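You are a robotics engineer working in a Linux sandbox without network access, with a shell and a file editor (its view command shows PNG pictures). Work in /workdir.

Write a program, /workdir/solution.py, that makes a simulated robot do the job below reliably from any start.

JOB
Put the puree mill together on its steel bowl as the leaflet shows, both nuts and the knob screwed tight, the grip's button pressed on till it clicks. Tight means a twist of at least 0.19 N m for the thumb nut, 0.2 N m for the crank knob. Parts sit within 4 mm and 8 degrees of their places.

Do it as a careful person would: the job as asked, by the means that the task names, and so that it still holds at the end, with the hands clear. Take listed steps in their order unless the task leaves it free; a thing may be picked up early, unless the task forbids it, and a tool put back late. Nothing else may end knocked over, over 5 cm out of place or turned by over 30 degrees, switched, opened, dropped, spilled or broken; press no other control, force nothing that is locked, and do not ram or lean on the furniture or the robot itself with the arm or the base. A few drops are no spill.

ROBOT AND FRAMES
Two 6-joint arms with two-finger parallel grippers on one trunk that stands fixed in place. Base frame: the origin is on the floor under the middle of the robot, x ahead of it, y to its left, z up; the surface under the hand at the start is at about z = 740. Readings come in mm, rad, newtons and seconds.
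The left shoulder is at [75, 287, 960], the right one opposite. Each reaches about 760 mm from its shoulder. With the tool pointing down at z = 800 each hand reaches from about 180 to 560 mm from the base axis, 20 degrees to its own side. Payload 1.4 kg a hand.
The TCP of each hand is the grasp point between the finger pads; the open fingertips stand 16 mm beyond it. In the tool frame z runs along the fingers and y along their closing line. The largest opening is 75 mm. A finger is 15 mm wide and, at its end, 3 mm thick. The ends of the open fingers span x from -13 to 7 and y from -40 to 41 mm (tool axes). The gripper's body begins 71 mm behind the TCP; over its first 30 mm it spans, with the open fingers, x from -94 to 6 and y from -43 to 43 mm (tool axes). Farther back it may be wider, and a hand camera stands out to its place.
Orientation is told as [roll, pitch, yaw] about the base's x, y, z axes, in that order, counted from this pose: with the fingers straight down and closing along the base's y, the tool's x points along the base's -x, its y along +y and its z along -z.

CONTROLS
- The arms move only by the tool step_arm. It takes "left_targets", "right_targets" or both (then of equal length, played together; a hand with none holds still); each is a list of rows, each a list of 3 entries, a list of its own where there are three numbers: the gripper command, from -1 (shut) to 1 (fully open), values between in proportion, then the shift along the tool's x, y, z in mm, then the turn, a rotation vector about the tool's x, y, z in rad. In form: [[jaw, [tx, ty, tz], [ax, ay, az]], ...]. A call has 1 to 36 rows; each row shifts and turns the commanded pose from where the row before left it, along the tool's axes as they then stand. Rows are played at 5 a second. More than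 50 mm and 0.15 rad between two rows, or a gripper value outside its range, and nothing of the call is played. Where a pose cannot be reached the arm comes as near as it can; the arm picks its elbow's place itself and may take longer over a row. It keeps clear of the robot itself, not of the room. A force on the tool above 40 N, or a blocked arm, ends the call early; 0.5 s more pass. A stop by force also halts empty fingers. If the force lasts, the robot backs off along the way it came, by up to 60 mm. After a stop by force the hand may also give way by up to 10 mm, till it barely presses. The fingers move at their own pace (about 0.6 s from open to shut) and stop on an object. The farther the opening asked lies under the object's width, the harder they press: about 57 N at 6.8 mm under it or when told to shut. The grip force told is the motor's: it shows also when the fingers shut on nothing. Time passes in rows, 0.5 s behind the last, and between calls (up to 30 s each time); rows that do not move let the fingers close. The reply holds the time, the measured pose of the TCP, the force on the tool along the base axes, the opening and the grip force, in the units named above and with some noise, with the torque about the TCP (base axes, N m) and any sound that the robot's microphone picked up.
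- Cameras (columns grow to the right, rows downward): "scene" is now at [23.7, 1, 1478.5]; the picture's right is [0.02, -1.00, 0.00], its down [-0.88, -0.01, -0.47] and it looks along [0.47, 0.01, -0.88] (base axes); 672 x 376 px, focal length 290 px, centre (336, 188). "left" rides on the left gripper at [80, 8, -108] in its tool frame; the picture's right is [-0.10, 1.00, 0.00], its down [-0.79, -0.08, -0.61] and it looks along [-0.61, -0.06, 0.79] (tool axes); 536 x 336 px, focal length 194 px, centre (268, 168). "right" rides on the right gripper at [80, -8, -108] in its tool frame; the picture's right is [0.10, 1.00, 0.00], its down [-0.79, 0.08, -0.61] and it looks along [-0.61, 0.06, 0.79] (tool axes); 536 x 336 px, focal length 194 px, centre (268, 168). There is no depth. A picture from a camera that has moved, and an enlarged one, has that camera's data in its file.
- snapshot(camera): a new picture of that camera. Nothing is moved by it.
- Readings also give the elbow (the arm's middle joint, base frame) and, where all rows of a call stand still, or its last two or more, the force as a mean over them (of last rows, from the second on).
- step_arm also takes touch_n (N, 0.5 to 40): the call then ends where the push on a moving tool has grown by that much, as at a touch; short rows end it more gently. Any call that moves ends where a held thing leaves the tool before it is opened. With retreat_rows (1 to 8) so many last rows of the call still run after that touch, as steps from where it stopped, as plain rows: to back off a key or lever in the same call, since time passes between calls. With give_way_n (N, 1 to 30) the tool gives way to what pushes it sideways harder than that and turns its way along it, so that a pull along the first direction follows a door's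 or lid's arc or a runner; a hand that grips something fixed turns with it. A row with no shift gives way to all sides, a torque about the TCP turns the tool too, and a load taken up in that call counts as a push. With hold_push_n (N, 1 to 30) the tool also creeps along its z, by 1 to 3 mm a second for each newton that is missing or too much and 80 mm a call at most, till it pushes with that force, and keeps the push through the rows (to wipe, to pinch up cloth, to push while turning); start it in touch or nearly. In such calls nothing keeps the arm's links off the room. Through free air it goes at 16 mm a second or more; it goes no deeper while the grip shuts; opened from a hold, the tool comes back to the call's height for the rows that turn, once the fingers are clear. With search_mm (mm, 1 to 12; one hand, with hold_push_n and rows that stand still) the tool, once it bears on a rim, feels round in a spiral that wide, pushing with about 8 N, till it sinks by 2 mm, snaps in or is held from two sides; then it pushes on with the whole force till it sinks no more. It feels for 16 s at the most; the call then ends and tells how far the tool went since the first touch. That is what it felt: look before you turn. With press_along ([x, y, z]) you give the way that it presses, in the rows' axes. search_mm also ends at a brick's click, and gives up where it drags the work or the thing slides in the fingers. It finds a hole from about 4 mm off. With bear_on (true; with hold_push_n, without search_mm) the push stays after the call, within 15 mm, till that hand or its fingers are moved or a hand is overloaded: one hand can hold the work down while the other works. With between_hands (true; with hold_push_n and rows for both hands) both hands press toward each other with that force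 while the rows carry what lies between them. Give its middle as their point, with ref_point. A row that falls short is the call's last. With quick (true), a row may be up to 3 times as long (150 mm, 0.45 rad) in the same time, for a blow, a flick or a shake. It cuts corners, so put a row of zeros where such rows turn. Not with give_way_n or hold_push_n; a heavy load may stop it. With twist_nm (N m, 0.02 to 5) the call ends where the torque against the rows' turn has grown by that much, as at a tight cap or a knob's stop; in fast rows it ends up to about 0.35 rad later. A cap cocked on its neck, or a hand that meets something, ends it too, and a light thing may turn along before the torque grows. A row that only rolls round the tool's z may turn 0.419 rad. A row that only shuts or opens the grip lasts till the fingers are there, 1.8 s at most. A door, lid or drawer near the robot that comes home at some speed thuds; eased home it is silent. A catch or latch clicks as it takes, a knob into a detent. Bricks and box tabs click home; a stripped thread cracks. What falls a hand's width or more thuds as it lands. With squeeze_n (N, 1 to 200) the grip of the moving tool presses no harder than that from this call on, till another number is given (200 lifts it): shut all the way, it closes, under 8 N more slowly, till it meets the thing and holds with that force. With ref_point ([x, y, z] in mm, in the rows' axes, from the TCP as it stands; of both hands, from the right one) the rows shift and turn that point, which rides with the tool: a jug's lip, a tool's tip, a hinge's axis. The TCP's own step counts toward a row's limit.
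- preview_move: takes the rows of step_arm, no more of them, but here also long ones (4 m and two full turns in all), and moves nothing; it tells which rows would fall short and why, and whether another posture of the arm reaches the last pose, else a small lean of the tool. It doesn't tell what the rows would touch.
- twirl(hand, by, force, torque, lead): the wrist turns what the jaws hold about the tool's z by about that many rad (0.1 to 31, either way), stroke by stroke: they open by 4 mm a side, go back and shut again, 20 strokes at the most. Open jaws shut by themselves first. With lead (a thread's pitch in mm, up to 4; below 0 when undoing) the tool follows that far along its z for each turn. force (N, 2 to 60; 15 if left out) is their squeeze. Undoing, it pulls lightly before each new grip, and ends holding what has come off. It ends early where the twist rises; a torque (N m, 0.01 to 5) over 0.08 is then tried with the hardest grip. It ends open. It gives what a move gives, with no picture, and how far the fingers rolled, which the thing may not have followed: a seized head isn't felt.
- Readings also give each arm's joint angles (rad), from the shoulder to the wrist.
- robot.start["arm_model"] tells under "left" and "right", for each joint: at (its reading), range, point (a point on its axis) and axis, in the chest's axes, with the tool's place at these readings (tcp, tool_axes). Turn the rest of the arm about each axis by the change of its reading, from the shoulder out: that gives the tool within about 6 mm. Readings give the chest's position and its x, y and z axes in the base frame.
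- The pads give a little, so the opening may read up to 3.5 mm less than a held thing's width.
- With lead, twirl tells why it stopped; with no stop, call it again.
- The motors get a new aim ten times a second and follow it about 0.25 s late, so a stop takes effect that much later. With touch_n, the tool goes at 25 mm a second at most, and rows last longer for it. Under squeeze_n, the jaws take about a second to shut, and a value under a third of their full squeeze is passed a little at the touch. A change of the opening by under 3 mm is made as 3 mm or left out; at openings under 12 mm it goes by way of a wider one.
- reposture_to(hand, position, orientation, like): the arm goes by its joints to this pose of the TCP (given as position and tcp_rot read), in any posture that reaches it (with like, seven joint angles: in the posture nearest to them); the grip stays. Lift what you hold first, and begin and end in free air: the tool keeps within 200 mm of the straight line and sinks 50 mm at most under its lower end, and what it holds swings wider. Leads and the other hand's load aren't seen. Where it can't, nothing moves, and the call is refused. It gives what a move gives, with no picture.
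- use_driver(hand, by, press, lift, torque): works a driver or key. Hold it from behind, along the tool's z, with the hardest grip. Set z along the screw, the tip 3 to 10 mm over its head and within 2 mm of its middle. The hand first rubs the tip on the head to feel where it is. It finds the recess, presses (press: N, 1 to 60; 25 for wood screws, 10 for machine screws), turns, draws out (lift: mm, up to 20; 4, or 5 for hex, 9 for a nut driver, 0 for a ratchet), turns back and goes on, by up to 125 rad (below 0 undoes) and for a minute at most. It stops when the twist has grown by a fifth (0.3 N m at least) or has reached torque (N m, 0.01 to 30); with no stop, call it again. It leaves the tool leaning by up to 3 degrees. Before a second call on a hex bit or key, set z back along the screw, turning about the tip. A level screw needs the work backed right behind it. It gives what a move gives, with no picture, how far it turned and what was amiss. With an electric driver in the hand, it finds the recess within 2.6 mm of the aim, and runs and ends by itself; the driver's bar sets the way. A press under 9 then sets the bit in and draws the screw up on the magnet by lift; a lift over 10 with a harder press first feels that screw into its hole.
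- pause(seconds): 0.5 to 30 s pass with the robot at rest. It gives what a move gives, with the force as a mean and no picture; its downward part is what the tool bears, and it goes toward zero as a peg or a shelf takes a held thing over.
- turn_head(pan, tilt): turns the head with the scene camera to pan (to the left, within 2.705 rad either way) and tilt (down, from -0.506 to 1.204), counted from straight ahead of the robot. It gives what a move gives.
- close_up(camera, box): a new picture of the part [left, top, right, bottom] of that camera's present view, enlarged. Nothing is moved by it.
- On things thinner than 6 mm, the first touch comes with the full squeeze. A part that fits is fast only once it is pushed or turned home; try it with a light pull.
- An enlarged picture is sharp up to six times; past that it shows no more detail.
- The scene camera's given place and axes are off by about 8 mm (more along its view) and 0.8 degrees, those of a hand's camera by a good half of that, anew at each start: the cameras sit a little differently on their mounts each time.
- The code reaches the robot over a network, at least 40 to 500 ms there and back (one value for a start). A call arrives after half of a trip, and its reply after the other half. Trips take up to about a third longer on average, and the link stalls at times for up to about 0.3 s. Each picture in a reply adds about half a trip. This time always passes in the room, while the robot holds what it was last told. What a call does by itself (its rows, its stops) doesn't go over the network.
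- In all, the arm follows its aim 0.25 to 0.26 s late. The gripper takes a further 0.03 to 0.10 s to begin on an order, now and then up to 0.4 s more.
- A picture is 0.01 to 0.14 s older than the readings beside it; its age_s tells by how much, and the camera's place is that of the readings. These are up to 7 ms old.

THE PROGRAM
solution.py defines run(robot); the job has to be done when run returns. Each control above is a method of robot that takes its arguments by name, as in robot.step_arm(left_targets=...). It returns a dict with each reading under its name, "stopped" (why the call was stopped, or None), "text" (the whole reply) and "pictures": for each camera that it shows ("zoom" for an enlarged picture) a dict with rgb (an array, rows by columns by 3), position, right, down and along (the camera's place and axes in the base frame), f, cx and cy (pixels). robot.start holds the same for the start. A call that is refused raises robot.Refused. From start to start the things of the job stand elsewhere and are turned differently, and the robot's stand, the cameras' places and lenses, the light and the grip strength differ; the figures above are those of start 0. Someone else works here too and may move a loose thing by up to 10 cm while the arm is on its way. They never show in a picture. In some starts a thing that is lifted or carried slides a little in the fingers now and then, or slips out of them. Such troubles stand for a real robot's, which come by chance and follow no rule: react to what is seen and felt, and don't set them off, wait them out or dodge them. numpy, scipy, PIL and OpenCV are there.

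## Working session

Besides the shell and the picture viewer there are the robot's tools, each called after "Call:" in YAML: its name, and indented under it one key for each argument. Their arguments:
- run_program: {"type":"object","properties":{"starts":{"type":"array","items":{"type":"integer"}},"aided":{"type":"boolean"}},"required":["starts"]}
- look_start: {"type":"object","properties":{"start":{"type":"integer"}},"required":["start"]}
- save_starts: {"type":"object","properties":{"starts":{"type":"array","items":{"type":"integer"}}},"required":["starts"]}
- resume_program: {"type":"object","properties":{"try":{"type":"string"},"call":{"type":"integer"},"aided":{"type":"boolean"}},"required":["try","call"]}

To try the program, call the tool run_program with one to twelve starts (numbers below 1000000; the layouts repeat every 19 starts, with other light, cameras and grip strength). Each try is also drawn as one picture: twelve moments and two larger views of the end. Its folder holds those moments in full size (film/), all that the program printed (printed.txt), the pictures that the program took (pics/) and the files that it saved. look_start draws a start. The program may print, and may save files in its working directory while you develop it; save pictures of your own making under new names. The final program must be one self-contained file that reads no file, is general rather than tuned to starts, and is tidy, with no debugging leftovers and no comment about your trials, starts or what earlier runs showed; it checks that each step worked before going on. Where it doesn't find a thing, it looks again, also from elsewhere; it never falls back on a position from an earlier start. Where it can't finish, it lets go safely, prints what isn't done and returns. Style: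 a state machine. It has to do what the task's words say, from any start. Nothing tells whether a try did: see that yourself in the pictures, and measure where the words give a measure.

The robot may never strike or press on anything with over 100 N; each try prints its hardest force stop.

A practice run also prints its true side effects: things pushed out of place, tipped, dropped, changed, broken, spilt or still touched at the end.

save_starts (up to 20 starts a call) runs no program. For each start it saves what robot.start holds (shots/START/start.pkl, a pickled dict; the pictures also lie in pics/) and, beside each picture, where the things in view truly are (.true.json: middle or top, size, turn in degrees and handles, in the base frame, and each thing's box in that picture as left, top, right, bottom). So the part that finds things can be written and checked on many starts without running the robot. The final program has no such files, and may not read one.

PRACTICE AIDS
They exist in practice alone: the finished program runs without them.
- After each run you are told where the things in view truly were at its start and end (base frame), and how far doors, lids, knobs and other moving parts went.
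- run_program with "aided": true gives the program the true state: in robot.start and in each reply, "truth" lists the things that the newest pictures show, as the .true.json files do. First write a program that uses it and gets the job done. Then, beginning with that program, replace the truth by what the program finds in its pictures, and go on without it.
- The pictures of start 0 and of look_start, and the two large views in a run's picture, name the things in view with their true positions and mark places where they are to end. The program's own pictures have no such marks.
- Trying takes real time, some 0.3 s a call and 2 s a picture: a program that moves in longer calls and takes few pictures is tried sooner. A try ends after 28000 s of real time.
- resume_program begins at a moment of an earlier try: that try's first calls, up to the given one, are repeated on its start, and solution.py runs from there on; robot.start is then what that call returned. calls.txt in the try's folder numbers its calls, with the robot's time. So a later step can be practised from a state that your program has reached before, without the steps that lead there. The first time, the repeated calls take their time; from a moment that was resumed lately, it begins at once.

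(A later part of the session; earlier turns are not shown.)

```bash
cd /workdir; ls; wc -l src/*.py; cat solution.py; ls runs | tail -20
```

```text
dev
lay.py
layouts.txt
m.png
m0.png
m1.png
mont.py
pics
runs
shots
solution.py
src
start0
   128 src/10_geometry.py
   146 src/20_table.py
   126 src/30_shapes.py
   288 src/35_parts.py
   149 src/40_fit.py
   107 src/45_census.py
   306 src/50_arm.py
   306 src/60_bench.py
   242 src/70_plan.py
   228 src/80_skills.py
   277 src/90_machine.py
  2303 total
import sys; sys.path.insert(0,'/workdir/dev')
from harness import *
run=harness(most=4)
039_start57
040_start25
041_start25
042_start25
042_start32
042_start34
042_start38
043_start25
044_start25
045_start25
046_start25
047_start0
048_start100
048_start102
048_start103
048_start104
048_start96
048_start97
048_start98
048_start99
```

```bash
cd /workdir; cat src/90_machine.py
```

```text
# ---------------------------------------------------------------- the state machine

State = enum.Enum("State", "CALIBRATE SEARCH CHOOSE RELOCATE FETCH ALIGN BRACE INSERT SCREW PRESS CHECK RECOVER FINISH END")


class Assembly:
    """Each state is the method of its name, which returns the next state."""

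    MOST_SETBACKS = 14
    MOST_RELOCATIONS = 30
    MOST_INSERTS = 4

    def __init__(self, robot):
        self.robot = robot
        self.bench = Bench(robot)
        self.plan = self.move = self.seat = None
        self.setbacks = self.relocations = self.inserts = 0
        self.fastened = set()

    def run(self, state=State.CALIBRATE):
        while state is not State.END:
            try:
                state = getattr(self, state.name.lower())()
            except (Setback, self.robot.Refused) as setback:
                print(f"Setback: {setback}.")
                self.setbacks += 1
                if self.setbacks > self.MOST_SETBACKS:
                    state = State.FINISH
                elif state is not State.CALIBRATE:
                    state = State.RECOVER

    def calibrate(self):
        self.bench.adjust_map(self.bench.map_table())
        self.bench.survey()
        return State.SEARCH

    def search(self):
        """Looks with the hands' cameras for parts that the scene camera doesn't show."""
        bench = self.bench
        for arm, azimuth in itertools.product(bench.arms, (15, -20, -50)):
            missing = [part for part in bench.parts if part.pose is None]
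            if missing:
                polar = (400, azimuth * DEG * SIDES[arm.side], 990, -0.4 * SIDES[arm.side], 0, -15 * DEG, 0)
                bench.travel(arm, arm.within_reach(arm.kinematics.from_polar(polar)))
                view = arm.look(bench.table)
                bench.take_stock(Overview(view, [view]), missing)
        if self.bench.next_part and self.bench.next_part.pose is None:
            raise Setback(f"the {self.bench.next_part.name} is nowhere to be seen")
        return State.CHOOSE

    def choose(self):
        if self.bench.next_part is None:
            return State.FINISH
        if self.bench.next_part.pose is None:
            return State.RECOVER
        self.plan = self.plan or Plan(self.bench)
        self.move, mounting = self.plan.next_transfer()
        return State.FETCH if mounting else State.RELOCATE

    def relocate(self):
        _, arm, part, grasp, goal = self.move
        self.relocations += 1
        if self.relocations > self.MOST_RELOCATIONS:
            return State.FINISH
        self.reach()
        close_on(arm, part, grasp)
        lift(arm, part.hover if part.perched else LIFT)
        set_down(self.bench, arm, goal)
        return State.CHOOSE

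    def fetch(self):
        _, arm, part, grasp, self.seat = self.move
        self.inserts = 0
        self.reach()
        offset = part.pose[:3, 3] - self.seat[:3, 3]
        caught = part.catch and norm(offset[:2]) < 4 and abs(offset[2]) < part.catch + 2
        if caught:
            take_brace(self.bench, self.bench.other(arm), *self.plan.brace(part))
        close_on(arm, part, grasp)
        if caught:
            return State.SCREW if part.threaded else State.PRESS
        lift(arm, max(part.hover - offset[2], 10) if part.perched else LIFT)
        if part.host is not None:
            return State.ALIGN
        set_down(self.bench, arm, self.seat)
        return State.CHECK

    def post_watch(self, *visits):
        """Brings the idle hand to where it sees the work from the side; returns whether there is such a place.

        It keeps clear of the working hand, also where that visits the given poses.
        """
        _, arm, part, grasp, goal = self.move
        poses = [arm.pose, *visits] + [shifted(goal @ grasp, rise * UP) for rise in (0, part.hover, part.hover + 35)]
        if part.threaded and goal[2, 3] > TABLE_Z + 40:
            poses += [self.plan.turning(arm, part, goal, roll) for roll in np.linspace(*self.plan.stroke(part), 7)]
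        watcher = self.bench.other(arm)
        for pose in self.plan.watch_poses(watcher, [arm.within_reach(pose) for pose in poses]):
            if norm(change_between(watcher.pose, pose) * (1, 1, 1, 200, 200, 200)) < 20:
                return True
            if way := self.bench.route(watcher, pose):
                watcher.move(*way, pace=45)
                watcher.set_jaws(FULL_OPENING)
                return True
        return False

    def reach(self):
        _, arm, part, grasp, _ = self.move
        if not self.post_watch(*(shifted(part.pose @ grasp, rise * UP) for rise in (0, 80, 160))):
            self.bench.park(self.bench.other(arm))
        reach_for(self.bench, arm, part, grasp)

    def two_views(self, points):
        if not self.post_watch():
            raise Setback("the idle hand has no place to watch from")
        return self.bench.close_ups(self.bench.arms, points)

    def align(self):
        """Holds the part over its place and measures both with two cameras."""
        bench, (_, arm, part, _, _) = self.bench, self.move
        hover = shifted(self.seat, part.hover * UP) @ inverse(arm.hold)
        if self.inserts:
            arm.shake_to(hover, pace=8)
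        else:
            bench.travel(arm, hover, shake=True)
        confirm_hold(arm)
        points = [part.points(arm.pose @ arm.hold), part.points(shifted(self.seat, (part.entry - 15) * UP))]
        views = self.two_views(np.vstack(points))
        if not bench.measure_hold(arm, views) or tilt_of(arm.pose @ arm.hold) > 15 * DEG:
            raise Setback(f"the {part.name} does not lie well in the fingers")
        self.find_seat(views, 0.5)
        return State.BRACE if part.catch else State.INSERT

    def find_seat(self, views, height_spread):
        part = self.move.part
        spin = yaw_of(self.seat) - yaw_of(self.plan.seat(part))
        spreads = (2, 2, height_spread, 0, 0, 0.02), (7, 7, height_spread, 0, 0, 0.2)
        if not self.bench.measure(self.bench.things[part.host], views, *spreads):
            raise Setback(f"the {part.host} is not seen where it was")
        self.seat = self.plan.seat(part) @ spun(spin)

    def brace(self):
        """Winds the wrist up for screwing.  The idle hand steadies the mill, which shifts it a little."""
        bench, (_, arm, part, _, _) = self.bench, self.move
        if part.threaded:
            roll = self.plan.stroke(part)[1]
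            wind(arm, shifted(self.seat, part.hover * UP), roll)
            self.seat = self.seat @ spun(roll - arm.kinematics.roll(self.seat @ inverse(arm.hold)))
        take_brace(bench, bench.other(arm), *self.plan.brace(part))
        self.find_seat(trim_brace(bench, arm), 0)
        return State.INSERT

    def insert(self):
        bench, (_, arm, part, _, _) = self.bench, self.move
        seat = self.seat
        bench.settle(arm, shifted(seat, (part.entry + 4.5) * UP) @ inverse(arm.hold), 1.0)
        home = {"disc": lower_disc, "button": dab_on}.get(part.name, work_down)(bench, arm, seat)
        confirm_hold(arm)
        if not home:
            self.inserts += 1
            arm.move(shifted(seat, part.hover * UP) @ inverse(arm.hold), pace=6)
            leave_brace(bench, bench.other(arm))
            if self.inserts == self.MOST_INSERTS:
                raise Setback(f"the {part.name} does not go on")
            return State.ALIGN
        if part.catch:
            return State.SCREW if part.threaded else State.PRESS
        if part.name == "crank" and abs(swing := self.plan.crank_swing(seat)) > 6 * DEG:
            arm.move(*(seat @ spun(yaw) @ inverse(arm.hold) for yaw in np.linspace(0, swing, 16)))
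            seat = seat @ spun(swing)
        let_go(arm, self.clear_rise(part))
        part.pose = seat
        return State.CHECK

    @staticmethod
    def clear_rise(part):
        return max(part.hover, part.height + 14) - part.tip_z

    def screw(self):
        _, arm, part, _, _ = self.move
        try:
            print(f"The {part.name} is tightened with {screw_down(self.bench, self.plan, arm):.2f} N m.")
            self.fastened.add(part)
        finally:
            arm.held = part
            let_go(arm, self.clear_rise(part))
        leave_brace(self.bench, self.bench.other(arm))
        return State.CHECK

    def press(self):
        _, arm, part, _, _ = self.move
        if press_on(arm, self.seat):
            print(f"The {part.name} clicked.")
            self.fastened.add(part)
        let_go(arm, self.clear_rise(part))
        leave_brace(self.bench, self.bench.other(arm))
        return State.CHECK

    def find_hopper(self):
        """Follows the mill if the work has shifted it."""
        hopper = self.bench.things["hopper"]
        if not self.bench.measure(hopper, self.two_views(hopper.points()), (2, 2, 0.5, 0, 0, 0.02), (9, 9, 0.5, 0, 0, 0.3)):
            raise Setback("the hopper is not seen where it was")

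    def check(self):
        """Looks whether the part that was let go sits in its place."""
        bench, part = self.bench, self.move.part
        if part.host and part.host != "bowl":
            self.find_hopper()
        seat = self.plan.seat(part)
        if part.period == np.pi and abs(wrapped(yaw_of(part.pose) - yaw_of(seat))) > np.pi / 2:
            part.pose = part.pose @ spun(np.pi)
        part.pose = upright(*part.pose[:3, 3], yaw_of(part.pose))
        views = self.two_views(part.points())
        free = np.array([1, 1, 1, 1, 1, 1] if part.host else [1, 1, 0, 0, 0, 0])
        if not bench.measure(part, views, free * (2.5, 2.5, 2.5, 0.015, 0.015, 0.04), free * (6, 6, 6, 0.05, 0.05, 0.08)):
            part.pose = None
            raise Setback(f"the {part.name} is not on the mill")
        offset = part.pose[:3, 3] - seat[:3, 3]
        trace("check", part.name, offset, round(tilt_of(part.pose) / DEG, 1), round(wrapped(yaw_of(part.pose) - yaw_of(seat)) / DEG, 1))
        if norm(offset[:2]) > (6 if part.host else 15) or abs(offset[2]) > 2.2 or tilt_of(part.pose) > 6 * DEG:
            self.fastened.discard(part)
            raise Setback(f"the {part.name} is not home")
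        if part.catch and part not in self.fastened:
            raise Setback(f"the {part.name} is not fast")
        part.pose = upright(*part.pose[:2, 3], seat[2, 3] + offset[2] / 3, yaw_of(part.pose))
        part.mounted = True
        print(f"The {part.name} is in place.")
        return State.CHOOSE

    def free_hands(self):
        """Puts down what is still held and brings both arms out of the way."""
        for arm in self.bench.arms:
            if arm.held and arm.reading("gripper_width") < 2:
                arm.held.pose, arm.held, arm.load = None, None, 0.0
            if arm.held and self.is_on_its_seat(arm):
                let_go(arm, self.clear_rise(arm.held))
        for arm in self.bench.arms:
            leave_brace(self.bench, arm)
        for arm in self.bench.arms:
            if arm.held:
                self.put_aside(arm)
        for arm in sorted(self.bench.arms, key=lambda one: -abs(one.pose[1, 3])):
            self.bench.park(arm)

    def is_on_its_seat(self, arm):
        offset = (arm.pose @ arm.hold)[:3, 3] - self.plan.seat(arm.held)[:3, 3]
        return arm.held.host and norm(offset[:2]) < 4 and offset[2] < arm.held.entry - 4

    def put_aside(self, arm):
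        part = arm.held
        for spot in self.plan.aside(arm, part):
            goal = min((upright(*spot, yaw=yaw) for yaw in ALL_ROUND),
                       key=lambda pose: abs(arm.kinematics.roll(pose @ inverse(arm.hold))))
            if self.plan.hand_cost(arm, part, goal, inverse(arm.hold)) < np.inf:
                set_down(self.bench, arm, goal)
                return
        raise Setback(f"there is no place to put the {part.name} down")

    def recover(self):
        self.free_hands()
        self.bench.picture_scene()
        self.bench.survey()
        return State.SEARCH

    def finish(self):
        try:
            self.free_hands()
        except (Setback, self.robot.Refused) as setback:
            print(f"The hands may not be clear: {setback}.")
        missing = [part.name for part in self.bench.parts if not part.mounted]
        print(f"Not done: {', '.join(missing)}." if missing else "The mill is assembled.")
        return State.END


def run(robot):
    Assembly(robot).run()
```

```bash
cd /workdir; cat src/80_skills.py
```

```text
# ---------------------------------------------------------------- handwork

PITCH = 1.0
TIGHT, TIGHT_ENOUGH = 0.36, 0.27
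RAISED = 5.0


def reach_for(bench, arm, part, grasp):
    """Brings the open fingers round the part, after a look at where it is now.

    Where the hand's camera can't make it out, the place counts once a new search has confirmed it.
    """
    arm.set_jaws(part.span)
    bench.make_way(arm, part.pose @ grasp)
    bench.travel(arm, part.approach(part.pose @ grasp), shake=True)
    seen = bench.measure(part, bench.close_ups([arm], part.points()), (3, 3, 0, 0, 0, 0.04), (7, 7, 0, 0, 0, 0.2))
    if not seen and (part.missed_at is None or norm(part.pose[:3, 3] - part.missed_at) > 4):
        part.pose, part.missed_at = None, part.pose[:3, 3]
        raise Setback(f"the {part.name} is not seen where it was")
    if norm(part.approach(part.pose @ grasp)[:2, 3] - arm.pose[:2, 3]) > 4:
        arm.shake_to(part.approach(part.pose @ grasp))
    bench.settle(arm, part.pose @ grasp, 1.8)


def close_on(arm, part, grasp):
    arm.set_jaws(0)
    if not arm.grips(part.width):
        arm.set_jaws(part.span)
        arm.move(part.approach(part.pose @ grasp), pace=12)
        raise Setback(f"the fingers missed the {part.name}")
    arm.held, arm.hold = part, inverse(grasp)


def lift(arm, rise):
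    pose, arm.load = arm.pose, arm.held.weight
    arm.move(pose, shifted(pose, rise * UP), pace=8)


def confirm_hold(arm):
    if not arm.grips(arm.held.width):
        raise Setback(f"the {arm.held.name} slipped")


def let_go(arm, rise):
    """Opens the fingers and lifts them off the part."""
    part, pose, arm.load = arm.held, arm.pose, 0.0
    part.pose, arm.held = pose @ arm.hold, None
    arm.move(pose, pace=4)
    arm.set_jaws(part.span)
    arm.move(arm.within_reach(shifted(pose, rise * UP)), pace=12)


def set_down(bench, arm, goal):
    part, tool = arm.held, goal @ inverse(arm.hold)
    bench.make_way(arm, tool)
    bench.travel(arm, shifted(tool, 20 * UP), shake=True)
    confirm_hold(arm)
    bench.locate_hand(arm)
    arm.move(shifted(tool, -4 * UP), pace=4)
    if arm.pose[2, 3] > tool[2, 3] + 7:
        arm.move(shifted(tool, LIFT * UP), pace=8)
        raise Setback(f"the {part.name} does not come down to the table")
    let_go(arm, part.height - part.tip_z + 14)
    part.pose = goal


def wind(arm, pose, roll, sink=0.0, step=0.3, **options):
    """Turns the hand about the upright axis of the pose, to that roll, while it sinks a little."""
    start = pose @ inverse(arm.hold)
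    offset = arm.kinematics.roll(start)
    first, last = arm.kinematics.roll(arm.pose) - offset, roll - offset
    shares = np.linspace(0, 1, int(abs(last - first) / step) + 2)[1:]
    return arm.move(*(shifted(pose, -share * sink * UP) @ spun(first + share * (last - first)) @ inverse(arm.hold)
                      for share in shares), spin=0.44, quick=True, **options)


def work_down(bench, arm, seat):
    """Lowers the held part with a light circling; returns whether it got home, or as far as its catch."""
    part, tool = arm.held, seat @ inverse(arm.hold)
    swing = {"crank": 1.2 * DEG, "bar": 0.3 * DEG}.get(part.name, 0.0)

    def circle(top, bottom, rows, sway):
        command = arm.command_for(shifted(tool, bottom * UP)) @ arm.hold
        arm.play([shifted(command, rise * UP + sway * heading(1.5 * row)) @ spun(sway * swing * np.sin(0.6 * row)) @ inverse(arm.hold)
                  for row, rise in enumerate(np.linspace(top - bottom, 0, rows))] + [command @ inverse(arm.hold)])

    aim = now = arm.height_over(seat)
    sways = [4.0, 3.2, 2.4]
    while True:
        top, aim = aim, max(now - (12 if now > part.entry - 14 or swing else 30), part.catch - 3)
        circle(top, aim, 12, 2.4)
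        now = arm.height_over(seat)
        trace("down", round(aim, 1), round(now, 1))
        while now > max(aim + 3.5, part.catch + 1.5):
            bench.locate_hand(arm)
            now = arm.height_over(seat)
            trace("stuck", round(now, 1))
            if now < part.catch + 2.2 or not sways:
                return now < part.catch + 2.2
            aim = now - 6
            arm.move(shifted(tool, (now + 5) * UP), pace=4)
            circle(now + 2, aim, 30, sways.pop())
            now = arm.height_over(seat)
        if aim <= part.catch - 3:
            return True


def lower_disc(bench, arm, seat):
    """Stops a little short of the seat, so that the disc slides home by itself and isn't wedged in the cone."""
    command = arm.command_for(shifted(seat, 14 * UP) @ inverse(arm.hold))
    arm.play([shifted(command, share * (28 * UP + 2.5 * tremble(row))) for row, share in enumerate(np.linspace(1, 0, 18))])
    return arm.height_over(seat) < 24


def dab_on(bench, arm, seat):
    """Finds the pin by dabs round about it, since the crank would follow any rubbing; returns whether it did."""
    for dab in range(14):
        command = arm.command_for(shifted(seat, 0.7 * np.sqrt(dab) * heading(2.4 * dab)) @ inverse(arm.hold))
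        arm.play([shifted(command, np.interp(row, (0, 5, 16), (15, 12, 0)) * UP
                          + np.interp(row, (0, 6, 15, 16), (3, 1, 1, 0)) * tremble(row)) for row in range(17)], pace=8)
        bench.locate_hand(arm)
        trace("dab", (arm.pose @ arm.hold - seat)[:3, 3])
        if arm.height_over(seat) < 5:
            return True
    return False


def take_brace(bench, arm, pose, width):
    """Takes hold of the mill and raises that side of it off the bowl, on whose rim it would chatter during the work.

    The fingers shut while the hand is already rising.
    """
    arm.opening = width + 20
    arm.shake_to(*arm.kinematics.sweep(arm.pose, backed(pose, 70))[::-2][::-1], backed(pose, 40))
    bench.locate_hand(arm)
    arm.brace = pose, width
    for _ in range(3):
        bench.settle(arm, shifted(pose, -5 * UP), 1.5)
        arm.opening = width + 12
        arm.play([shifted(arm.command, 21 * UP)], pace=7.1, shut_from=1)
        if arm.grips(width):
            return
        arm.set_jaws(width + 20)
    raise Setback(f"the {arm.side} hand has no hold on the mill")


def trim_brace(bench, arm):
    """Follows the mill with the working hand's camera and keeps its held side a little raised; returns the views."""
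    holder, hopper = bench.other(arm), bench.things["hopper"]
    for _ in range(4):
        views = bench.close_ups([arm], hopper.points())
        if not bench.measure(hopper, views, (2.5, 2.5, 1.5, 0.015, 0.015, 0.015), (7, 7, 3, 0.03, 0.03, 0.05)):
            raise Setback("the hopper is not seen where it was")
        outward = unit((holder.pose - hopper.pose)[:3, 3] * (1, 1, 0))
        raised = hopper.pose[2, 3] - TABLE_Z - hopper.place[2] - 66 * hopper.pose[:3, 2] @ outward
        trace("raised", round(raised, 1), round(tilt_of(hopper.pose) / DEG, 1))
        if abs(raised - RAISED) < 2.5:
            return views
        holder.play([shifted(holder.command, (RAISED - raised) * UP + (2 - row / 4) * tremble(row)) for row in range(9)])
    raise Setback("the mill does not follow the hand that holds it")


def leave_brace(bench, arm):
    if arm.brace:
        (pose, width), arm.brace, hopper = arm.brace, None, bench.things["hopper"]
        arm.set_jaws(width + 20)
        bench.place(hopper, upright(*hopper.pose[:2, 3], TABLE_Z + hopper.place[2], yaw_of(hopper.pose)))
        arm.move(backed(frame(pose[:3, :3], arm.pose[:3, 3]), 60), pace=12)


def tighten(arm, pose, last_roll, idle):
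    """Turns on in small steps with the hardest grip; returns the greatest twist beyond that of idle turning."""
    arm.set_jaws(0)
    roll, twist = arm.kinematics.roll(arm.pose), 0.0
    while twist < TIGHT and roll > last_roll:
        roll -= 0.1 if twist > 0.1 else 0.25
        wind(arm, pose, max(roll, last_roll))
        twist = max(twist, arm.reading("wrist_torque")[2] - idle)
        trace("tighten", round(roll, 2), arm.reading("wrist_torque")[2], round(idle, 2), change_between(arm.command, arm.read))
    return twist


def screw_down(bench, plan, arm):
    """Runs the held part down its thread stroke by stroke and tightens it; returns the twist reached."""
    part = arm.held
    low, high = plan.stroke(part)
    part.pose, arm.held, arm.load = frame(plan.seat(part)[:3, :3], (arm.pose @ arm.hold)[:3, 3]), None, 0.0
    idle, twist, seated = [], 0.0, False
    for stroke in range(int(2 * np.pi * (part.catch + 3) / PITCH / (high - low))):
        travel = PITCH * (high - low) / (2 * np.pi)
        if seated:
            twist = tighten(arm, part.pose, low, np.median(idle or [0.1]))
        else:
            arm.set_jaws(part.width - 5)
            seated = wind(arm, part.pose, low, travel, twist_nm=0.2)
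            idle += [] if seated else [arm.reading("wrist_torque")[2]]
        trace("stroke", stroke, seated, round(arm.kinematics.roll(arm.pose), 2), arm.reading("wrist_torque")[2], arm.reading("gripper_width"), arm.reading("gripper_force"), arm.reply["stopped"])
        arm.set_jaws(part.span)
        if twist >= TIGHT_ENOUGH:
            return twist
        part.pose = shifted(part.pose, -min(travel, max(part.pose[2, 3] - plan.seat(part)[2, 3], 0)) * UP)
        arm.hold = inverse(pinch(part.tip_z * UP, 0, 0))
        if stroke == 0:
            bench.locate_hand(arm)
        wind(arm, part.pose, high, step=0.4)
        if seated or stroke % 3 == 0:
            if not bench.measure(part, trim_brace(bench, arm), (1.5, 1.5, 0.7, 0, 0, 0), (4, 4, 2, 0, 0, 0)):
                raise Setback(f"the {part.name} is not on its thread")
            trace("nut", change_between(plan.seat(part), part.pose)[:3], (arm.pose @ arm.hold - part.pose)[:3, 3])
            if norm((arm.pose @ arm.hold - part.pose)[:3, 3]) > 2.5:
                arm.shake_to(part.pose @ spun(high - arm.kinematics.roll(part.pose @ inverse(arm.hold))) @ inverse(arm.hold))
    raise Setback(f"the {part.name} does not come tight")


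def press_on(arm, seat):
    """Pushes the held part straight down, harder and harder, till it clicks."""
    tool, clicked = shifted(arm.pose, -arm.height_over(seat) * UP), False
    for push in range(6, 37, 5):
        arm.load = -push
        arm.move(tool, pace=5)
        trace("press", push, arm.reading("ft_force"), change_between(tool, arm.pose), arm.reply.get("heard"))
        if clicked := any(sound in str(arm.reply.get("heard")) for sound in ("snap", "click")):
            break
    arm.load = 0.0
    arm.move(tool, pace=10)
    return clicked
```

```bash
cd /workdir; cat src/70_plan.py; cat src/35_parts.py
```

```text
# ---------------------------------------------------------------- planning

LIFT = 25.0
Transfer = collections.namedtuple("Transfer", "cost arm part grasp goal")


class Plan:
    """Where the mill is built, so that both arms reach it upright, and how each part gets there."""

    LEANS = np.array([0, 12, 24, -12, -24, 36, 46]) * DEG
    KEEP_OUT = (116, 86)

    def __init__(self, bench):
        self.bench = bench
        self.costs = {}
        self.station = None
        free = self.free_radii([thing for thing in bench.standing() if thing not in bench.parts])
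        spots = [(x, y) for x in range(300, 421, 10) for y in range(-130, 131, 10) if free(x, y) > 76]
        for spot in sorted(spots, key=self.station_cost):
            self.station = upright(*spot)
            if all(self.can_fasten(part) for part in bench.parts if part.catch):
                return
        raise Setback("there is no place to build the mill")

    def free_radii(self, things):
        """A function that tells how far a spot is from these things and from the table's edges."""
        free = self.bench.top.copy()
        for thing in things:
            cells = (thing.points()[:, :2] - TableMap.CORNER) / Overview.CELL
            cv2.fillConvexPoly(free, cv2.convexHull(cells[:, ::-1].astype(np.int32)), 0)
        radii = Overview.CELL * cv2.distanceTransform(free, cv2.DIST_L2, 5)
        return lambda x, y: radii[tuple(((x, y) - TableMap.CORNER) // Overview.CELL)]

    def distances(self, spot):
        return [norm(arm.kinematics.base[:2] - spot) for arm in self.bench.arms]

    @staticmethod
    def bar_yaw(spot):
        """The bar's direction at a station: sideways, but turned a little toward the farther arm."""
        return np.pi / 2 + (-DEG if spot[1] > 0 else DEG) * np.interp(abs(spot[1]), (20, 110), (20, 3))

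    def blocks(self, part, spot):
        offsets = apply(inverse(upright(*spot, yaw=self.bar_yaw(spot))), part.points())[:, :2] / self.KEEP_OUT
        return part.name != "bowl" and not part.perched and norm(offsets).min() < 1

    def station_cost(self, spot):
        near, far = sorted(self.distances(spot))
        known = [part for part in self.bench.parts if part.pose is not None]
        clearing = sum(0.7 + part.radius / 40 for part in known if self.blocks(part, spot))
        hand_overs = sum(all(norm((part.pose[:3, 3] - arm.kinematics.base)[:2]) > 560 for arm in self.fitters(part, spot))
                         for part in known)
        return clearing + 1.5 * hand_overs + norm(np.maximum([near - 385, far - 410, 330 - spot[0]], 0) / (20, 35, 20)) ** 2

    # ------------------------------------------------------------ places on the mill

    def fitters(self, part, spot=None):
        """The arms that may put the part on."""
        left, right = self.bench.arms
        near, far = (left, right) if (spot or self.station[:2, 3])[1] > 0 else (right, left)
        return {"left nut": [left], "right nut": [right], "knob": [near], "button": [far]}.get(part.name, [left, right])

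    def expected(self, part):
        return part.pose if part.mounted else self.seat(part)

    def seat(self, part):
        """Where the part belongs."""
        if part.host is None:
            return self.station
        seat = self.expected(self.bench.things[part.host]) @ frame(position=part.place)
        if part.name == "hopper":
            return seat @ spun(self.bar_yaw(self.station[:2, 3]) - yaw_of(seat))
        if part.name in ("paddle", "crank"):
            swing = self.crank_swing(seat)
            return seat @ spun(swing + (np.pi / 2 if part.name == "paddle" else -wrapped(swing, np.pi / 2)))
        return seat

    def crank_swing(self, pose):
        """The turn after which a crank at this pose would lie along the bar and point to the farther arm."""
        return wrapped(yaw_of(self.expected(self.bench.things["hopper"])) + np.pi * (self.station[1, 3] > 0) - yaw_of(pose))

    def bodies_before(self, part):
        """The mill and the other things, as they will stand when it is the part's turn."""
        earlier = self.bench.parts[:self.bench.parts.index(part)]
        return [(one.shape, self.expected(one)) for one in earlier], self.bench.bodies(part, *earlier)

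    def brace(self, part):
        """The pose and width of the grip by which the other hand steadies the mill while the part is fastened.

        It takes the lug on its side; for the knob it takes the bar, with the crank caught between the fingers.
        """
        (arm,) = self.fitters(part)
        hopper = self.expected(self.bench.things["hopper"]) @ spun(np.pi * (arm.side == "right"))
        if part.name == "knob":
            return hopper @ pinch((-36, 0, 70.5), 0, 72 * DEG), 26
        return hopper @ (pinch((-87, 0, 52), 0, 42 * DEG) if part.threaded else pinch((-85, 0, 54), 0, 54 * DEG)), 30

    def turning(self, arm, part, seat, roll):
        """The tool's pose round a threaded part."""
        return pinch(seat[:3, 3] + part.tip_z * UP, bearing(seat[:3, 3] - arm.kinematics.base) + roll, 0)

    def stroke(self, part):
        """The rolls between which the hand can turn a threaded part without meeting anything."""
        (arm,), seat, (brace, width) = self.fitters(part), self.seat(part), self.brace(part)
        holder, bodies = self.bench.other(arm).balls(brace, width), sum(self.bodies_before(part), [])
        rolls = np.linspace(-1.85, 1.85, 38)

        def free(roll):
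            pose = self.turning(arm, part, seat, roll)
            balls = arm.balls(pose, part.span)
            return arm.slack(shifted(pose, part.hover * UP)) > 0.08 and min(room(balls, bodies), gap_between(balls, holder)) > 3

        run = max((list(run) for is_free, run in itertools.groupby(rolls, free) if is_free), key=len, default=[0])
        return run[0], run[-1]

    def can_fasten(self, part):
        holder, (brace, width) = self.bench.other(*self.fitters(part)), self.brace(part)
        return all(holder.slack(pose) > 0.1 and room(holder.balls(pose, width), []) > 12
                   for pose in (brace, backed(brace, 40))) and (not part.threaded or np.ptp(self.stroke(part)) > 1.2)

    def watch_poses(self, arm, poses):
        """From where the arm can watch the mill while the other one goes through these poses; the nearest first."""
        point, worker = self.expected(self.bench.parts[0])[:3, 3] + 150 * UP, self.bench.other(arm)
        taken = np.vstack([worker.loaded_balls(pose) for pose in poses])
        for lean, distance, aside in itertools.product((42, 28), range(335, 460, 30), (0, 12, 25, -15, 40)):
            yaw = bearing(point - arm.kinematics.base) - aside * DEG * SIDES[arm.side]
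            pose = tool_pose((0, 0, 0), yaw, lean * DEG)
            eye = point + distance * unit(0.42 * UP - heading(yaw))
            pose = shifted(pose, eye - apply(pose, arm.mount[:3, 3]))
            balls = arm.balls(pose, FULL_OPENING)
            if arm.slack(pose) > 0.12 and min(room(balls, self.bench.bodies()), gap_between(balls, taken)) > 30:
                yield pose

    # ------------------------------------------------------------ grasps

    def hand_cost(self, arm, part, pose, grasp, mounting=False):
        """How awkward it is to grasp the part at this pose and to lift it; infinite if it can't be done.

        A part that is to be mounted later has to leave some room for where the mill will truly stand by then.
        """
        tool = pose @ grasp
        key = (arm.side, part.name, mounting, *np.round(tool, 2).ravel(), round(yaw_of(pose) * part.period, 1))
        if key not in self.costs:
            rise = LIFT if on_table(pose) else part.hover
            doubt = mounting and on_table(pose) and part is not self.bench.next_part
            way = [tool, part.approach(tool), shifted(tool, rise * UP)]
            slack = min(arm.kinematics.slack(step) for step in way)
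            gap = 0.0
            if slack > -0.2:
                give = arm.kinematics.give(tool, pose[:3, 3], part.weight)
                slack = min(arm.slack(step) for step in (*way[:2], nudged(way[2], -give))) - 0.03 * doubt
            if slack > 0.07:
                mill, others = self.bodies_before(part) if mounting else ([], self.bench.bodies(part))
                hands = [arm.balls(step, part.span) for step in way[:2]]
                balls = np.vstack([*hands, part.balls(shifted(pose, rise * UP))])
                swept = np.vstack([balls + (0, 0, up, 0) for up in range(0, 140, 15)])
                gap = min(room(swept, mill) - 10 * doubt, room(swept, others) - doubt, room(np.vstack(hands), []) - 8 - doubt,
                          room(hands[0], [(part.shape, pose)]) + 3)
                if mounting and part.name == "button" and not on_table(pose):
                    gap = min(gap, gap_between(balls, self.bench.other(arm).balls(*self.brace(part))) - 10)
            self.costs[key] = 0.5 * max(9 - gap, 0) + 12 * max(0.25 - slack, 0) if gap > 3.5 else np.inf
            if gap > 3.5 and on_table(pose):
                eye = apply(way[1], arm.mount[:3, 3])
                self.costs[key] += 6 * np.mean(~in_sight(part.points(pose)[::5], eye, mill + others, 1)) ** 2
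        return self.costs[key]

    def transfer(self, part, start, arms, goals, mounting=False):
        """The best way to bring the part from start to one of the goals, which come with costs; or None."""
        precise = mounting and part.host is not None
        leans = self.LEANS[:1 if part.threaded else 4] if precise else self.LEANS
        options = []
        for arm, lean in itertools.product(arms, leans):
            roll, liked = arm.kinematics.roll, -0.6 * SIDES[arm.side] * precise
            for grasp in part.grasps(lean):
                if arm.kinematics.slack(start @ grasp) > -0.2:
                    cost = 5 * abs(lean) + roll(start @ grasp) ** 2
                    options += [Transfer(cost + extra + (1 + precise) * (roll(goal @ grasp) - liked) ** 2, arm, part, grasp, goal)
                                for extra, goal in goals]
        best = Transfer(25, *[None] * 4)
        for option in sorted(options, key=lambda one: one.cost):
            cost, arm, _, grasp, goal = option
            if cost >= best.cost:
                break
            for pose in (start, goal):
                if cost < best.cost:
                    cost += self.hand_cost(arm, part, pose, grasp, mounting)
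            if cost < best.cost:
                best = option._replace(cost=cost)
        return best if best.arm else None

    def mounting(self, part, start):
        goals = [(0, self.seat(part) @ spun(yaw)) for yaw in np.arange(0, 6.2, part.period or ALL_ROUND[1])]
        return self.transfer(part, start, self.fitters(part), goals, True)

    def free_spots(self, part, wish, keep_out):
        """Some spots, well apart, where the part can be put down; the nearest to the wish first."""
        free = self.free_radii(self.bench.standing(part))
        spots = [np.array((x, y)) for x in range(230, 600, 15) for y in range(-630, 631, 15)
                 if free(x, y) > part.radius + 24 and norm(self.station[:2, 3] - (x, y)) > keep_out]
        chosen = []
        for spot in sorted(spots, key=lambda one: norm(one - wish) - min(free(*one) - part.radius, 50)):
            if len(chosen) < 10 and all(norm(spot - other) > 45 for other in chosen):
                chosen.append(spot)
                yield spot

    def aside(self, arm, part):
        return self.free_spots(part, arm.kinematics.base[:2] + (340, 0), max(self.KEEP_OUT) + part.radius + 20)

    def relocation(self, part):
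        """A move to where the part can be fetched from later, if need be into the other arm's reach; or None."""
        for arm in sorted(self.bench.arms, key=lambda one: (one not in self.fitters(part),
                                                            norm(one.kinematics.base - part.pose[:3, 3]))):
            if not self.transfer(part, part.pose, [arm], [(0, part.pose)]):
                continue
            final = arm in self.fitters(part)
            for spot in self.aside(arm, part) if final else self.free_spots(part, (300, -40 * SIDES[arm.side]), 0):
                goals = []
                for goal in (upright(*spot, yaw=yaw) for yaw in ALL_ROUND[::2]):
                    if part.period or not goals:
                        onward = self.mounting(part, goal) if final else self.transfer(part, goal, self.fitters(part), [(0, goal)])
                    goals.append((onward.cost / 2 if onward else np.inf, goal))
                move = self.transfer(part, part.pose, [arm], goals)
                if move:
                    return move
        return None

    def next_transfer(self):
        """A move that clears the station or brings a part within reach, else the next mounting; and which it is."""
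        self.costs.clear()
        loose = [part for part in self.bench.parts if not part.mounted]
        known = [part for part in loose if part.pose is not None]
        blockers = [part for part in known if not self.bench.mill and self.blocks(part, self.station[:2, 3])]
        stranded = (part for part in known if part not in blockers and not self.mounting(part, part.pose))
        for part in itertools.chain(blockers, stranded):
            if move := self.relocation(part):
                return move, False
        if blockers:
            raise Setback(f"the {blockers[0].name} is in the way")
        if move := self.mounting(loose[0], loose[0].pose):
            return move, True
        raise Setback(f"the {loose[0].name} cannot be reached")


# ---------------------------------------------------------------- the mill's parts

STUD_X, PIN_X, REST_HEIGHT = 86.0, 50.0, 14.0
ALL_ROUND = np.arange(24) * 15 * DEG


def bowl_shape():
    shape = Shape().lathe([(0, 0), (63, 0), (66, 5), (66, 74), (63, 74), (63, 9), (59, 5), (0, 5)])
    return shape.rings((66, 74), (63, 74), (66, 5), (63, 0), (59, 5)).flank((66, 5), (66, 74))


def hopper_shape():
    shape = Shape().lathe([(47.8, 0), (59, 0), (61.6, 14.1), (67.1, 14.1), (67.1, 16.3), (62, 16.3), (72, 66),
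                           (68.35, 66), (56.9, 3.1), (47.8, 3.1)])
    shape.rings((72, 66), (68.35, 66), (47.8, 3.1), (56.9, 3.1), (67.1, 14.1), (67.1, 16.3), (59, 0))
    for side in (1, -1):
        stud = (side * STUD_X, 0)
        shape.prism(side * rectangle(70, 100.6, -14.8, 14.8), 59, 65)
        shape.edge(side * np.array([(73, 14.8), (100.6, 14.8), (100.6, -14.8), (73, -14.8)]), 65)
        shape.lathe([(0, 65), (2.7, 65), (2.7, 84), (0, 84)], stud)
        shape.flank((2.7, 66), (2.7, 83.5), centre=stud).rings((2.25, 84), centre=stud)
    return shape.flank((62, 16.3), (72, 66))


def disc_shape():
    shape = Shape().lathe([(0, 0), (56, 0), (56, 3), (6.1, 3), (6.1, 31), (4, 35), (0, 35)])
    return shape.rings((56, 3), (56, 0), (4, 35)).flank((6.1, 3), (6.1, 31), (4, 35))


def paddle_shape():
    sweep, square = 330 * DEG, rectangle(-3.85, 3.85, -3.85, 3.85)

    def rise(angles):
        return 1.4 + 24.6 * (angles / sweep) ** 2

    def blade(points):
        angles, radii = np.arctan2(points[:, 1], points[:, 0]) % (2 * np.pi), norm(points[:, :2])
        return np.max([radii - 53, np.abs(points[:, 2] + 0.8 - rise(angles)) - 0.8,
                       radii * np.minimum(angles - sweep, 2 * np.pi - angles)], axis=0)

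    shape = Shape().lathe([(6.5, 0), (11, 0), (11, 37.8), (5.9, 37.8), (5.9, 71.5), (2.6, 71.5), (2.6, 95.9),
                           (0, 95.9), (0, 34), (6.5, 34)]).prism(square, 71.5, 82.8)
    shape.solids.append(blade)
    shape.rings((11, 37.8), (5.9, 37.8), (2.25, 95.9)).edge(square, 82.8).edge(square, 71.5)
    shape.flank((11, 26), (11, 37.8)).flank((5.9, 37.8), (5.9, 71.5)).flank((2.7, 83), (2.7, 95))
    for corner in square[:4]:
        shape.edge([(*corner, 71.5), (*corner, 82.8)])
    for angle in (0, sweep):
        shape.edge([18 * heading(angle)[:2], 53 * heading(angle)[:2]], rise(angle))
    return shape.edge(ring_points(53, count=180, end=sweep), rise(np.linspace(0, sweep, 181)))


def spring_shape():
    shape = Shape().lathe([(7.5, 0), (9.1, 0), (9.1, 13.2), (7.5, 13.2)])
    return shape.rings((9.2, 13.0), (7.4, 13.0), (9.2, 1.2)).flank((9.2, 1.2), (9.2, 13.0))


def collar_shape():
    shape = Shape().lathe([(6.6, 0), (13, 0), (13, 6), (7.4, 6), (6.6, 5.2)])
    return shape.rings((13, 6), (13, 0), (6.6, 5.2), (6.6, 0.8)).flank((13, 0), (13, 6))


def nut_shape(radius):
    shape = Shape().lathe([(3.25, 0), (8, 0), (8, 4), (radius, 4), (radius, 14), (3.25, 14)])
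    return shape.rings((radius, 14), (radius, 4), (3.25, 14)).flank((radius, 4), (radius, 14))


def bar_shape():
    outline = rectangle(-100, 100, -13, 13)
    holes = [ring_points(3.75, (STUD_X, 0)), ring_points(3.75, (-STUD_X, 0)), ring_points(6.45)]
    shape = Shape().prism(outline, 0, 6, holes)
    for line in (outline, *holes):
        shape.edge(line, 6).edge(line, 0)
    return shape


def rest_shape():
    shape = Shape().prism(rectangle(-50, 50, -6, 6), 0, 8)
    for x in (-50, 50):
        outline = rectangle(x - 5, x + 5, -24, 24)
        shape.prism(outline, 0, REST_HEIGHT).edge(outline, REST_HEIGHT)
    return shape


def crank_shape():
    outline, square, pin = rectangle(-11.5, 61, -11, 11, 7.7), rectangle(-4.15, 4.15, -4.15, 4.15), (PIN_X, 0)
    shape = Shape().prism(outline, 0, 12, [square]).edge(outline, 12).edge(outline, 0).edge(square, 12)
    shape.lathe([(0, 12), (3.95, 12), (3.95, 46.3), (2.75, 46.3), (2.75, 54.4), (0, 54.4)], pin)
    shape.flank((3.95, 12), (3.95, 46.3), centre=pin).flank((2.75, 46.3), (2.75, 53.4), centre=pin)
    return shape.rings((3.95, 12), (3.5, 46.3), (2.2, 54.4), centre=pin)


def grip_shape():
    barrel = [(9.7, 0), (11.9, 9), (11.9, 25), (9.7, 34)]
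    return Shape().lathe([(5.35, 0), *barrel, (5.35, 34)]).rings((9.7, 34), (9.7, 0), (5.35, 34)).flank(*barrel)


def button_shape():
    profile = [(8.45, 0), (8.45, 11), (5, 14)]
    return Shape().lathe([(3, 0), *profile, (0, 14), (0, 9), (3, 9)]).rings(*profile).flank(*profile)


def leaflet_shape():
    shape = Shape().prism([(-120, 0), (0, 265), (120, 0)], -210, 210, axes=(0, 2, 1))
    for foot in (-120, 120):
        shape.edge([(0, -210, 266), (foot, -210, 1), (foot, 210, 1), (0, 210, 266)], spacing=4)
    return shape


class Thing:
    """A thing on the table.

    period is the turn about its axis after which it looks the same, or 0 if it is round.  It shows its colour
    between the heights given as face; upright steel only mirrors the table.
    """

    def __init__(self, name, shape, colour, period=0.0, face=(0, np.inf)):
        self.name, self.shape, self.colour, self.period = name, shape, colour, period
        self.radius, self.height = norm(shape.points[:, :2]).max(), shape.points[:, 2].max()
        self.face = shape.points[(shape.points[:, 2] >= face[0]) & (shape.points[:, 2] <= face[1])]
        self.pose = None
        self.mounted = False

    @property
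    def body(self):
        return self.shape, self.pose

    def points(self, pose=None):
        return apply(self.pose if pose is None else pose, self.shape.points[::4])

    def balls(self, pose):
        return np.pad(self.points(pose), ((0, 0), (0, 1)), constant_values=self.radius / 12)

    def matches(self, fit):
        return fit.seen > 50 and fit.score > (0.3 if self.colour == "steel" else 0.38)


class Part(Thing):
    """A part of the mill, with its row of STACK and of HANDLING."""

    def __init__(self, name, *looks, **more):
        super().__init__(name, *looks, **more)
        self.host, self.place, self.hover, self.entry, self.catch = STACK[name]
        self.width, self.span, self.tip_z, self.weight = HANDLING[name]
        self.threaded = name.endswith(("nut", "knob"))
        self.missed_at = None

    @property
    def perched(self):
        """Whether it lies on the mill without being home."""
        return not self.mounted and self.pose is not None and not on_table(self.pose)

    def grasps(self, lean):
        """Poses of the tool, in the part's frame, in which the fingers can close on it."""
        tip = np.array([PIN_X * (self.name == "crank"), 0, self.tip_z + 6 * abs(np.sin(lean))])
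        if self.name == "bar":
            return [pinch(tip + (x, 0, 0), yaw, lean) for x in (-24, 24) for yaw in (0, np.pi)]
        if self.name in ("bowl", "hopper"):
            radius, top, slant = (64.5, 74, 0.0) if self.name == "bowl" else (70.2, 66, 10.5 * DEG)
            depth = top - self.tip_z
            pad_middle = 0.4 * depth * (np.tan(39 * DEG - lean) - np.tan(lean))
            rim = frame(turn([slant, 0, 0]), (0, -radius, top))
            sides = [rim @ pinch(-pad_middle * heading(yaw) - depth * UP, yaw, lean) for yaw in (0, np.pi)]
            return [spun(yaw) @ grasp for yaw in ALL_ROUND for grasp in sides
                    if self.name == "bowl" or abs(np.cos(yaw)) > 0.6]
        return [pinch(tip + 6 * np.sin(lean) * heading(yaw), yaw, lean) for yaw in ALL_ROUND]

    def approach(self, tool):
        """The pose from which the open fingers go straight in to a grasp."""
        return backed(tool, (self.height - self.tip_z + 14) / -tool[2, 2])


def pinch(point, yaw, lean):
    """The tool's pose with its fingertips at the point."""
    return backed(tool_pose(point, yaw, lean), TIP_Z)


# The parts in the leaflet's order: what each sits on and where, and three heights above that place: at which it
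# is lined up, at which it starts to go on, and at which a thread or a snap catches it.
STACK = {
    "bowl": (None, (0, 0, 0), 20, 0, 0),
    "hopper": ("bowl", (0, 0, 60), 35, 14, 0),
    "disc": ("hopper", (0, 0, 3.1), 85, 38, 0),
    "paddle": ("disc", (0, 0, 3), 85, 32, 0),
    "spring": ("paddle", (0, 0, 37.8), 74, 46, 0),
    "collar": ("paddle", (0, 0, 52.8), 59, 31, 0),
    "bar": ("hopper", (0, 0, 66), 50, 19, 0),
    "left nut": ("hopper", (STUD_X, 0, 72), 27, 12, 5.6),
    "right nut": ("hopper", (-STUD_X, 0, 72), 27, 12, 5.6),
    "crank": ("paddle", (0, 0, 71.5), 39, 24.4, 0),
    "knob": ("paddle", (0, 0, 83.5), 27, 12.4, 6.0),
    "grip": ("crank", (PIN_X, 0, 12), 56, 42.4, 0),
    "button": ("crank", (PIN_X, 0, 46.3), 22, 8, 3.0),
}

# The width between the fingers, the opening to take it with, how far down the fingertips go, and its weight in N.
HANDLING = {
    "bowl": (5.5, 27, 44, 4.0),
    "hopper": (4.5, 26, 43, 1.6),
    "disc": (12, 28, 12, 0.7),
    "paddle": (12, 28, 46, 0.7),
    "spring": (18, 34, 3, 0),
    "collar": (25.5, 42, 1.3, 0),
    "bar": (26, 42, 1, 0.2),
    "left nut": (26, 42, 4, 0.3),
    "right nut": (26, 42, 4, 0.3),
    "crank": (8, 25, 22, 0.5),
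    "knob": (30, 45, 4, 0),
    "grip": (24, 40, 8, 0),
    "button": (17, 33, 3, 0),
}


def make_things():
    """All that is on the table, the easiest to find first."""
    things = [Thing("leaflet", leaflet_shape(), "white", np.pi),
              Part("hopper", hopper_shape(), "white", np.pi),
              Part("bar", bar_shape(), "red", np.pi),
              Thing("rest", rest_shape(), "wood", np.pi),
              Part("bowl", bowl_shape(), "steel", face=(70, 80)),
              Part("disc", disc_shape(), "steel"),
              Part("paddle", paddle_shape(), "steel", 2 * np.pi, face=(0, 27)),
              Part("crank", crank_shape(), "steel", 2 * np.pi, face=(0, 13)),
              Part("left nut", nut_shape(13), "brass"),
              Part("right nut", nut_shape(13), "brass"),
              Part("knob", nut_shape(15), "black"),
              Part("collar", collar_shape(), "black"),
              Part("grip", grip_shape(), "wood"),
              Part("button", button_shape(), "red"),
              Part("spring", spring_shape(), "steel")]
    return {thing.name: thing for thing in things}


# ---------------------------------------------------------------- the gripper

TIP_Z = 16.0
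CAMERA_AT = (88, 0, -119)
FINGER_LEVELS = [-70, -52, -46, -32, -24, -18, -11.3, -4, TIP_Z]
FINGER_BACKS = [-96, -96, -80, -53, -42.5, -36, -29.3, -22.35, -6.2]
FINGER_DEPTHS = [33, 33, 30, 16.3, 12.8, 10.3, 7.5, 6.1, 2.4]


def finger_shape():
    """One finger, its pad in the plane y = 0."""

    def distance(points):
        x, y, z = points.T
        return np.max([x - 6, 0.75 * (np.interp(z, FINGER_LEVELS, FINGER_BACKS) - x), -y,
                       0.9 * (y - np.interp(z, FINGER_LEVELS, FINGER_DEPTHS)), z - TIP_Z, -70 - z], axis=0)

    shape = Shape().edge([(6, 2.6, 15), (6, 7.5, -11.3), (6, 10.3, -18), (6, 16.3, -32)], spacing=0.7)
    shape.edge([(5.6, 0.4, 15.6), (5.6, 2.2, 15.6)], spacing=0.25)
    shape.edge([(4.5, 0, 16), (-6.2, 0.08, 16), (-22.35, 0.2, -4), (-42.5, 1.9, -24)], spacing=0.9)
    shape.solids.append(distance)
    return shape


FINGER = finger_shape()
PALM = Shape().prism(rectangle(-96, 6, -46, 46), -88, -59).lathe([(0, -200), (29, -200), (29, -88), (0, -88)], (-44, 0))


def trunk_shape():
    plate = rectangle(-20, 163, -435, 435)
    shape = Shape().prism(plate, TABLE_Z, 858).edge(plate, 858, spacing=10)
    for side in SIDES.values():
        shape.lathe([(0, 858), (50, 858), (50, 1000), (0, 1000)], (60, 300 * side))
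    return shape


TRUNK = trunk_shape(), np.eye(4)


def fingers_at(opening):
    return [(FINGER, frame(np.diag([1, side, 1]), (0, side * opening / 2, 0))) for side in (1, -1)]


@functools.lru_cache(maxsize=None)
def hand_balls(opening):
    """The hand with its camera as rows of x, y, z and radius in the tool's frame."""
    balls = [(x, y, -74, 17) for x in (-82, -57, -32, -7) for y in (-32, -11, 11, 32)]
    balls += [(-44, 0, z, 36) for z in (-110, -140, -170)] + [(x, 0, -119, 14) for x in (10, 35, 60)] + [(*CAMERA_AT, 22)]
    for z in (16, 12, 7, 1, -5, -12, -20, -28, -36, -44, -52, -64):
        back, depth = np.interp(z, FINGER_LEVELS, FINGER_BACKS), np.interp(z, FINGER_LEVELS, FINGER_DEPTHS)
        balls += [(x, side * (opening / 2 + y), z, (TIP_Z - z) / 16)
                  for x in np.linspace(back, 6, int((6 - back) / 11) + 2) for y in (0, depth) for side in (1, -1)]
    return np.array(balls, float)
```

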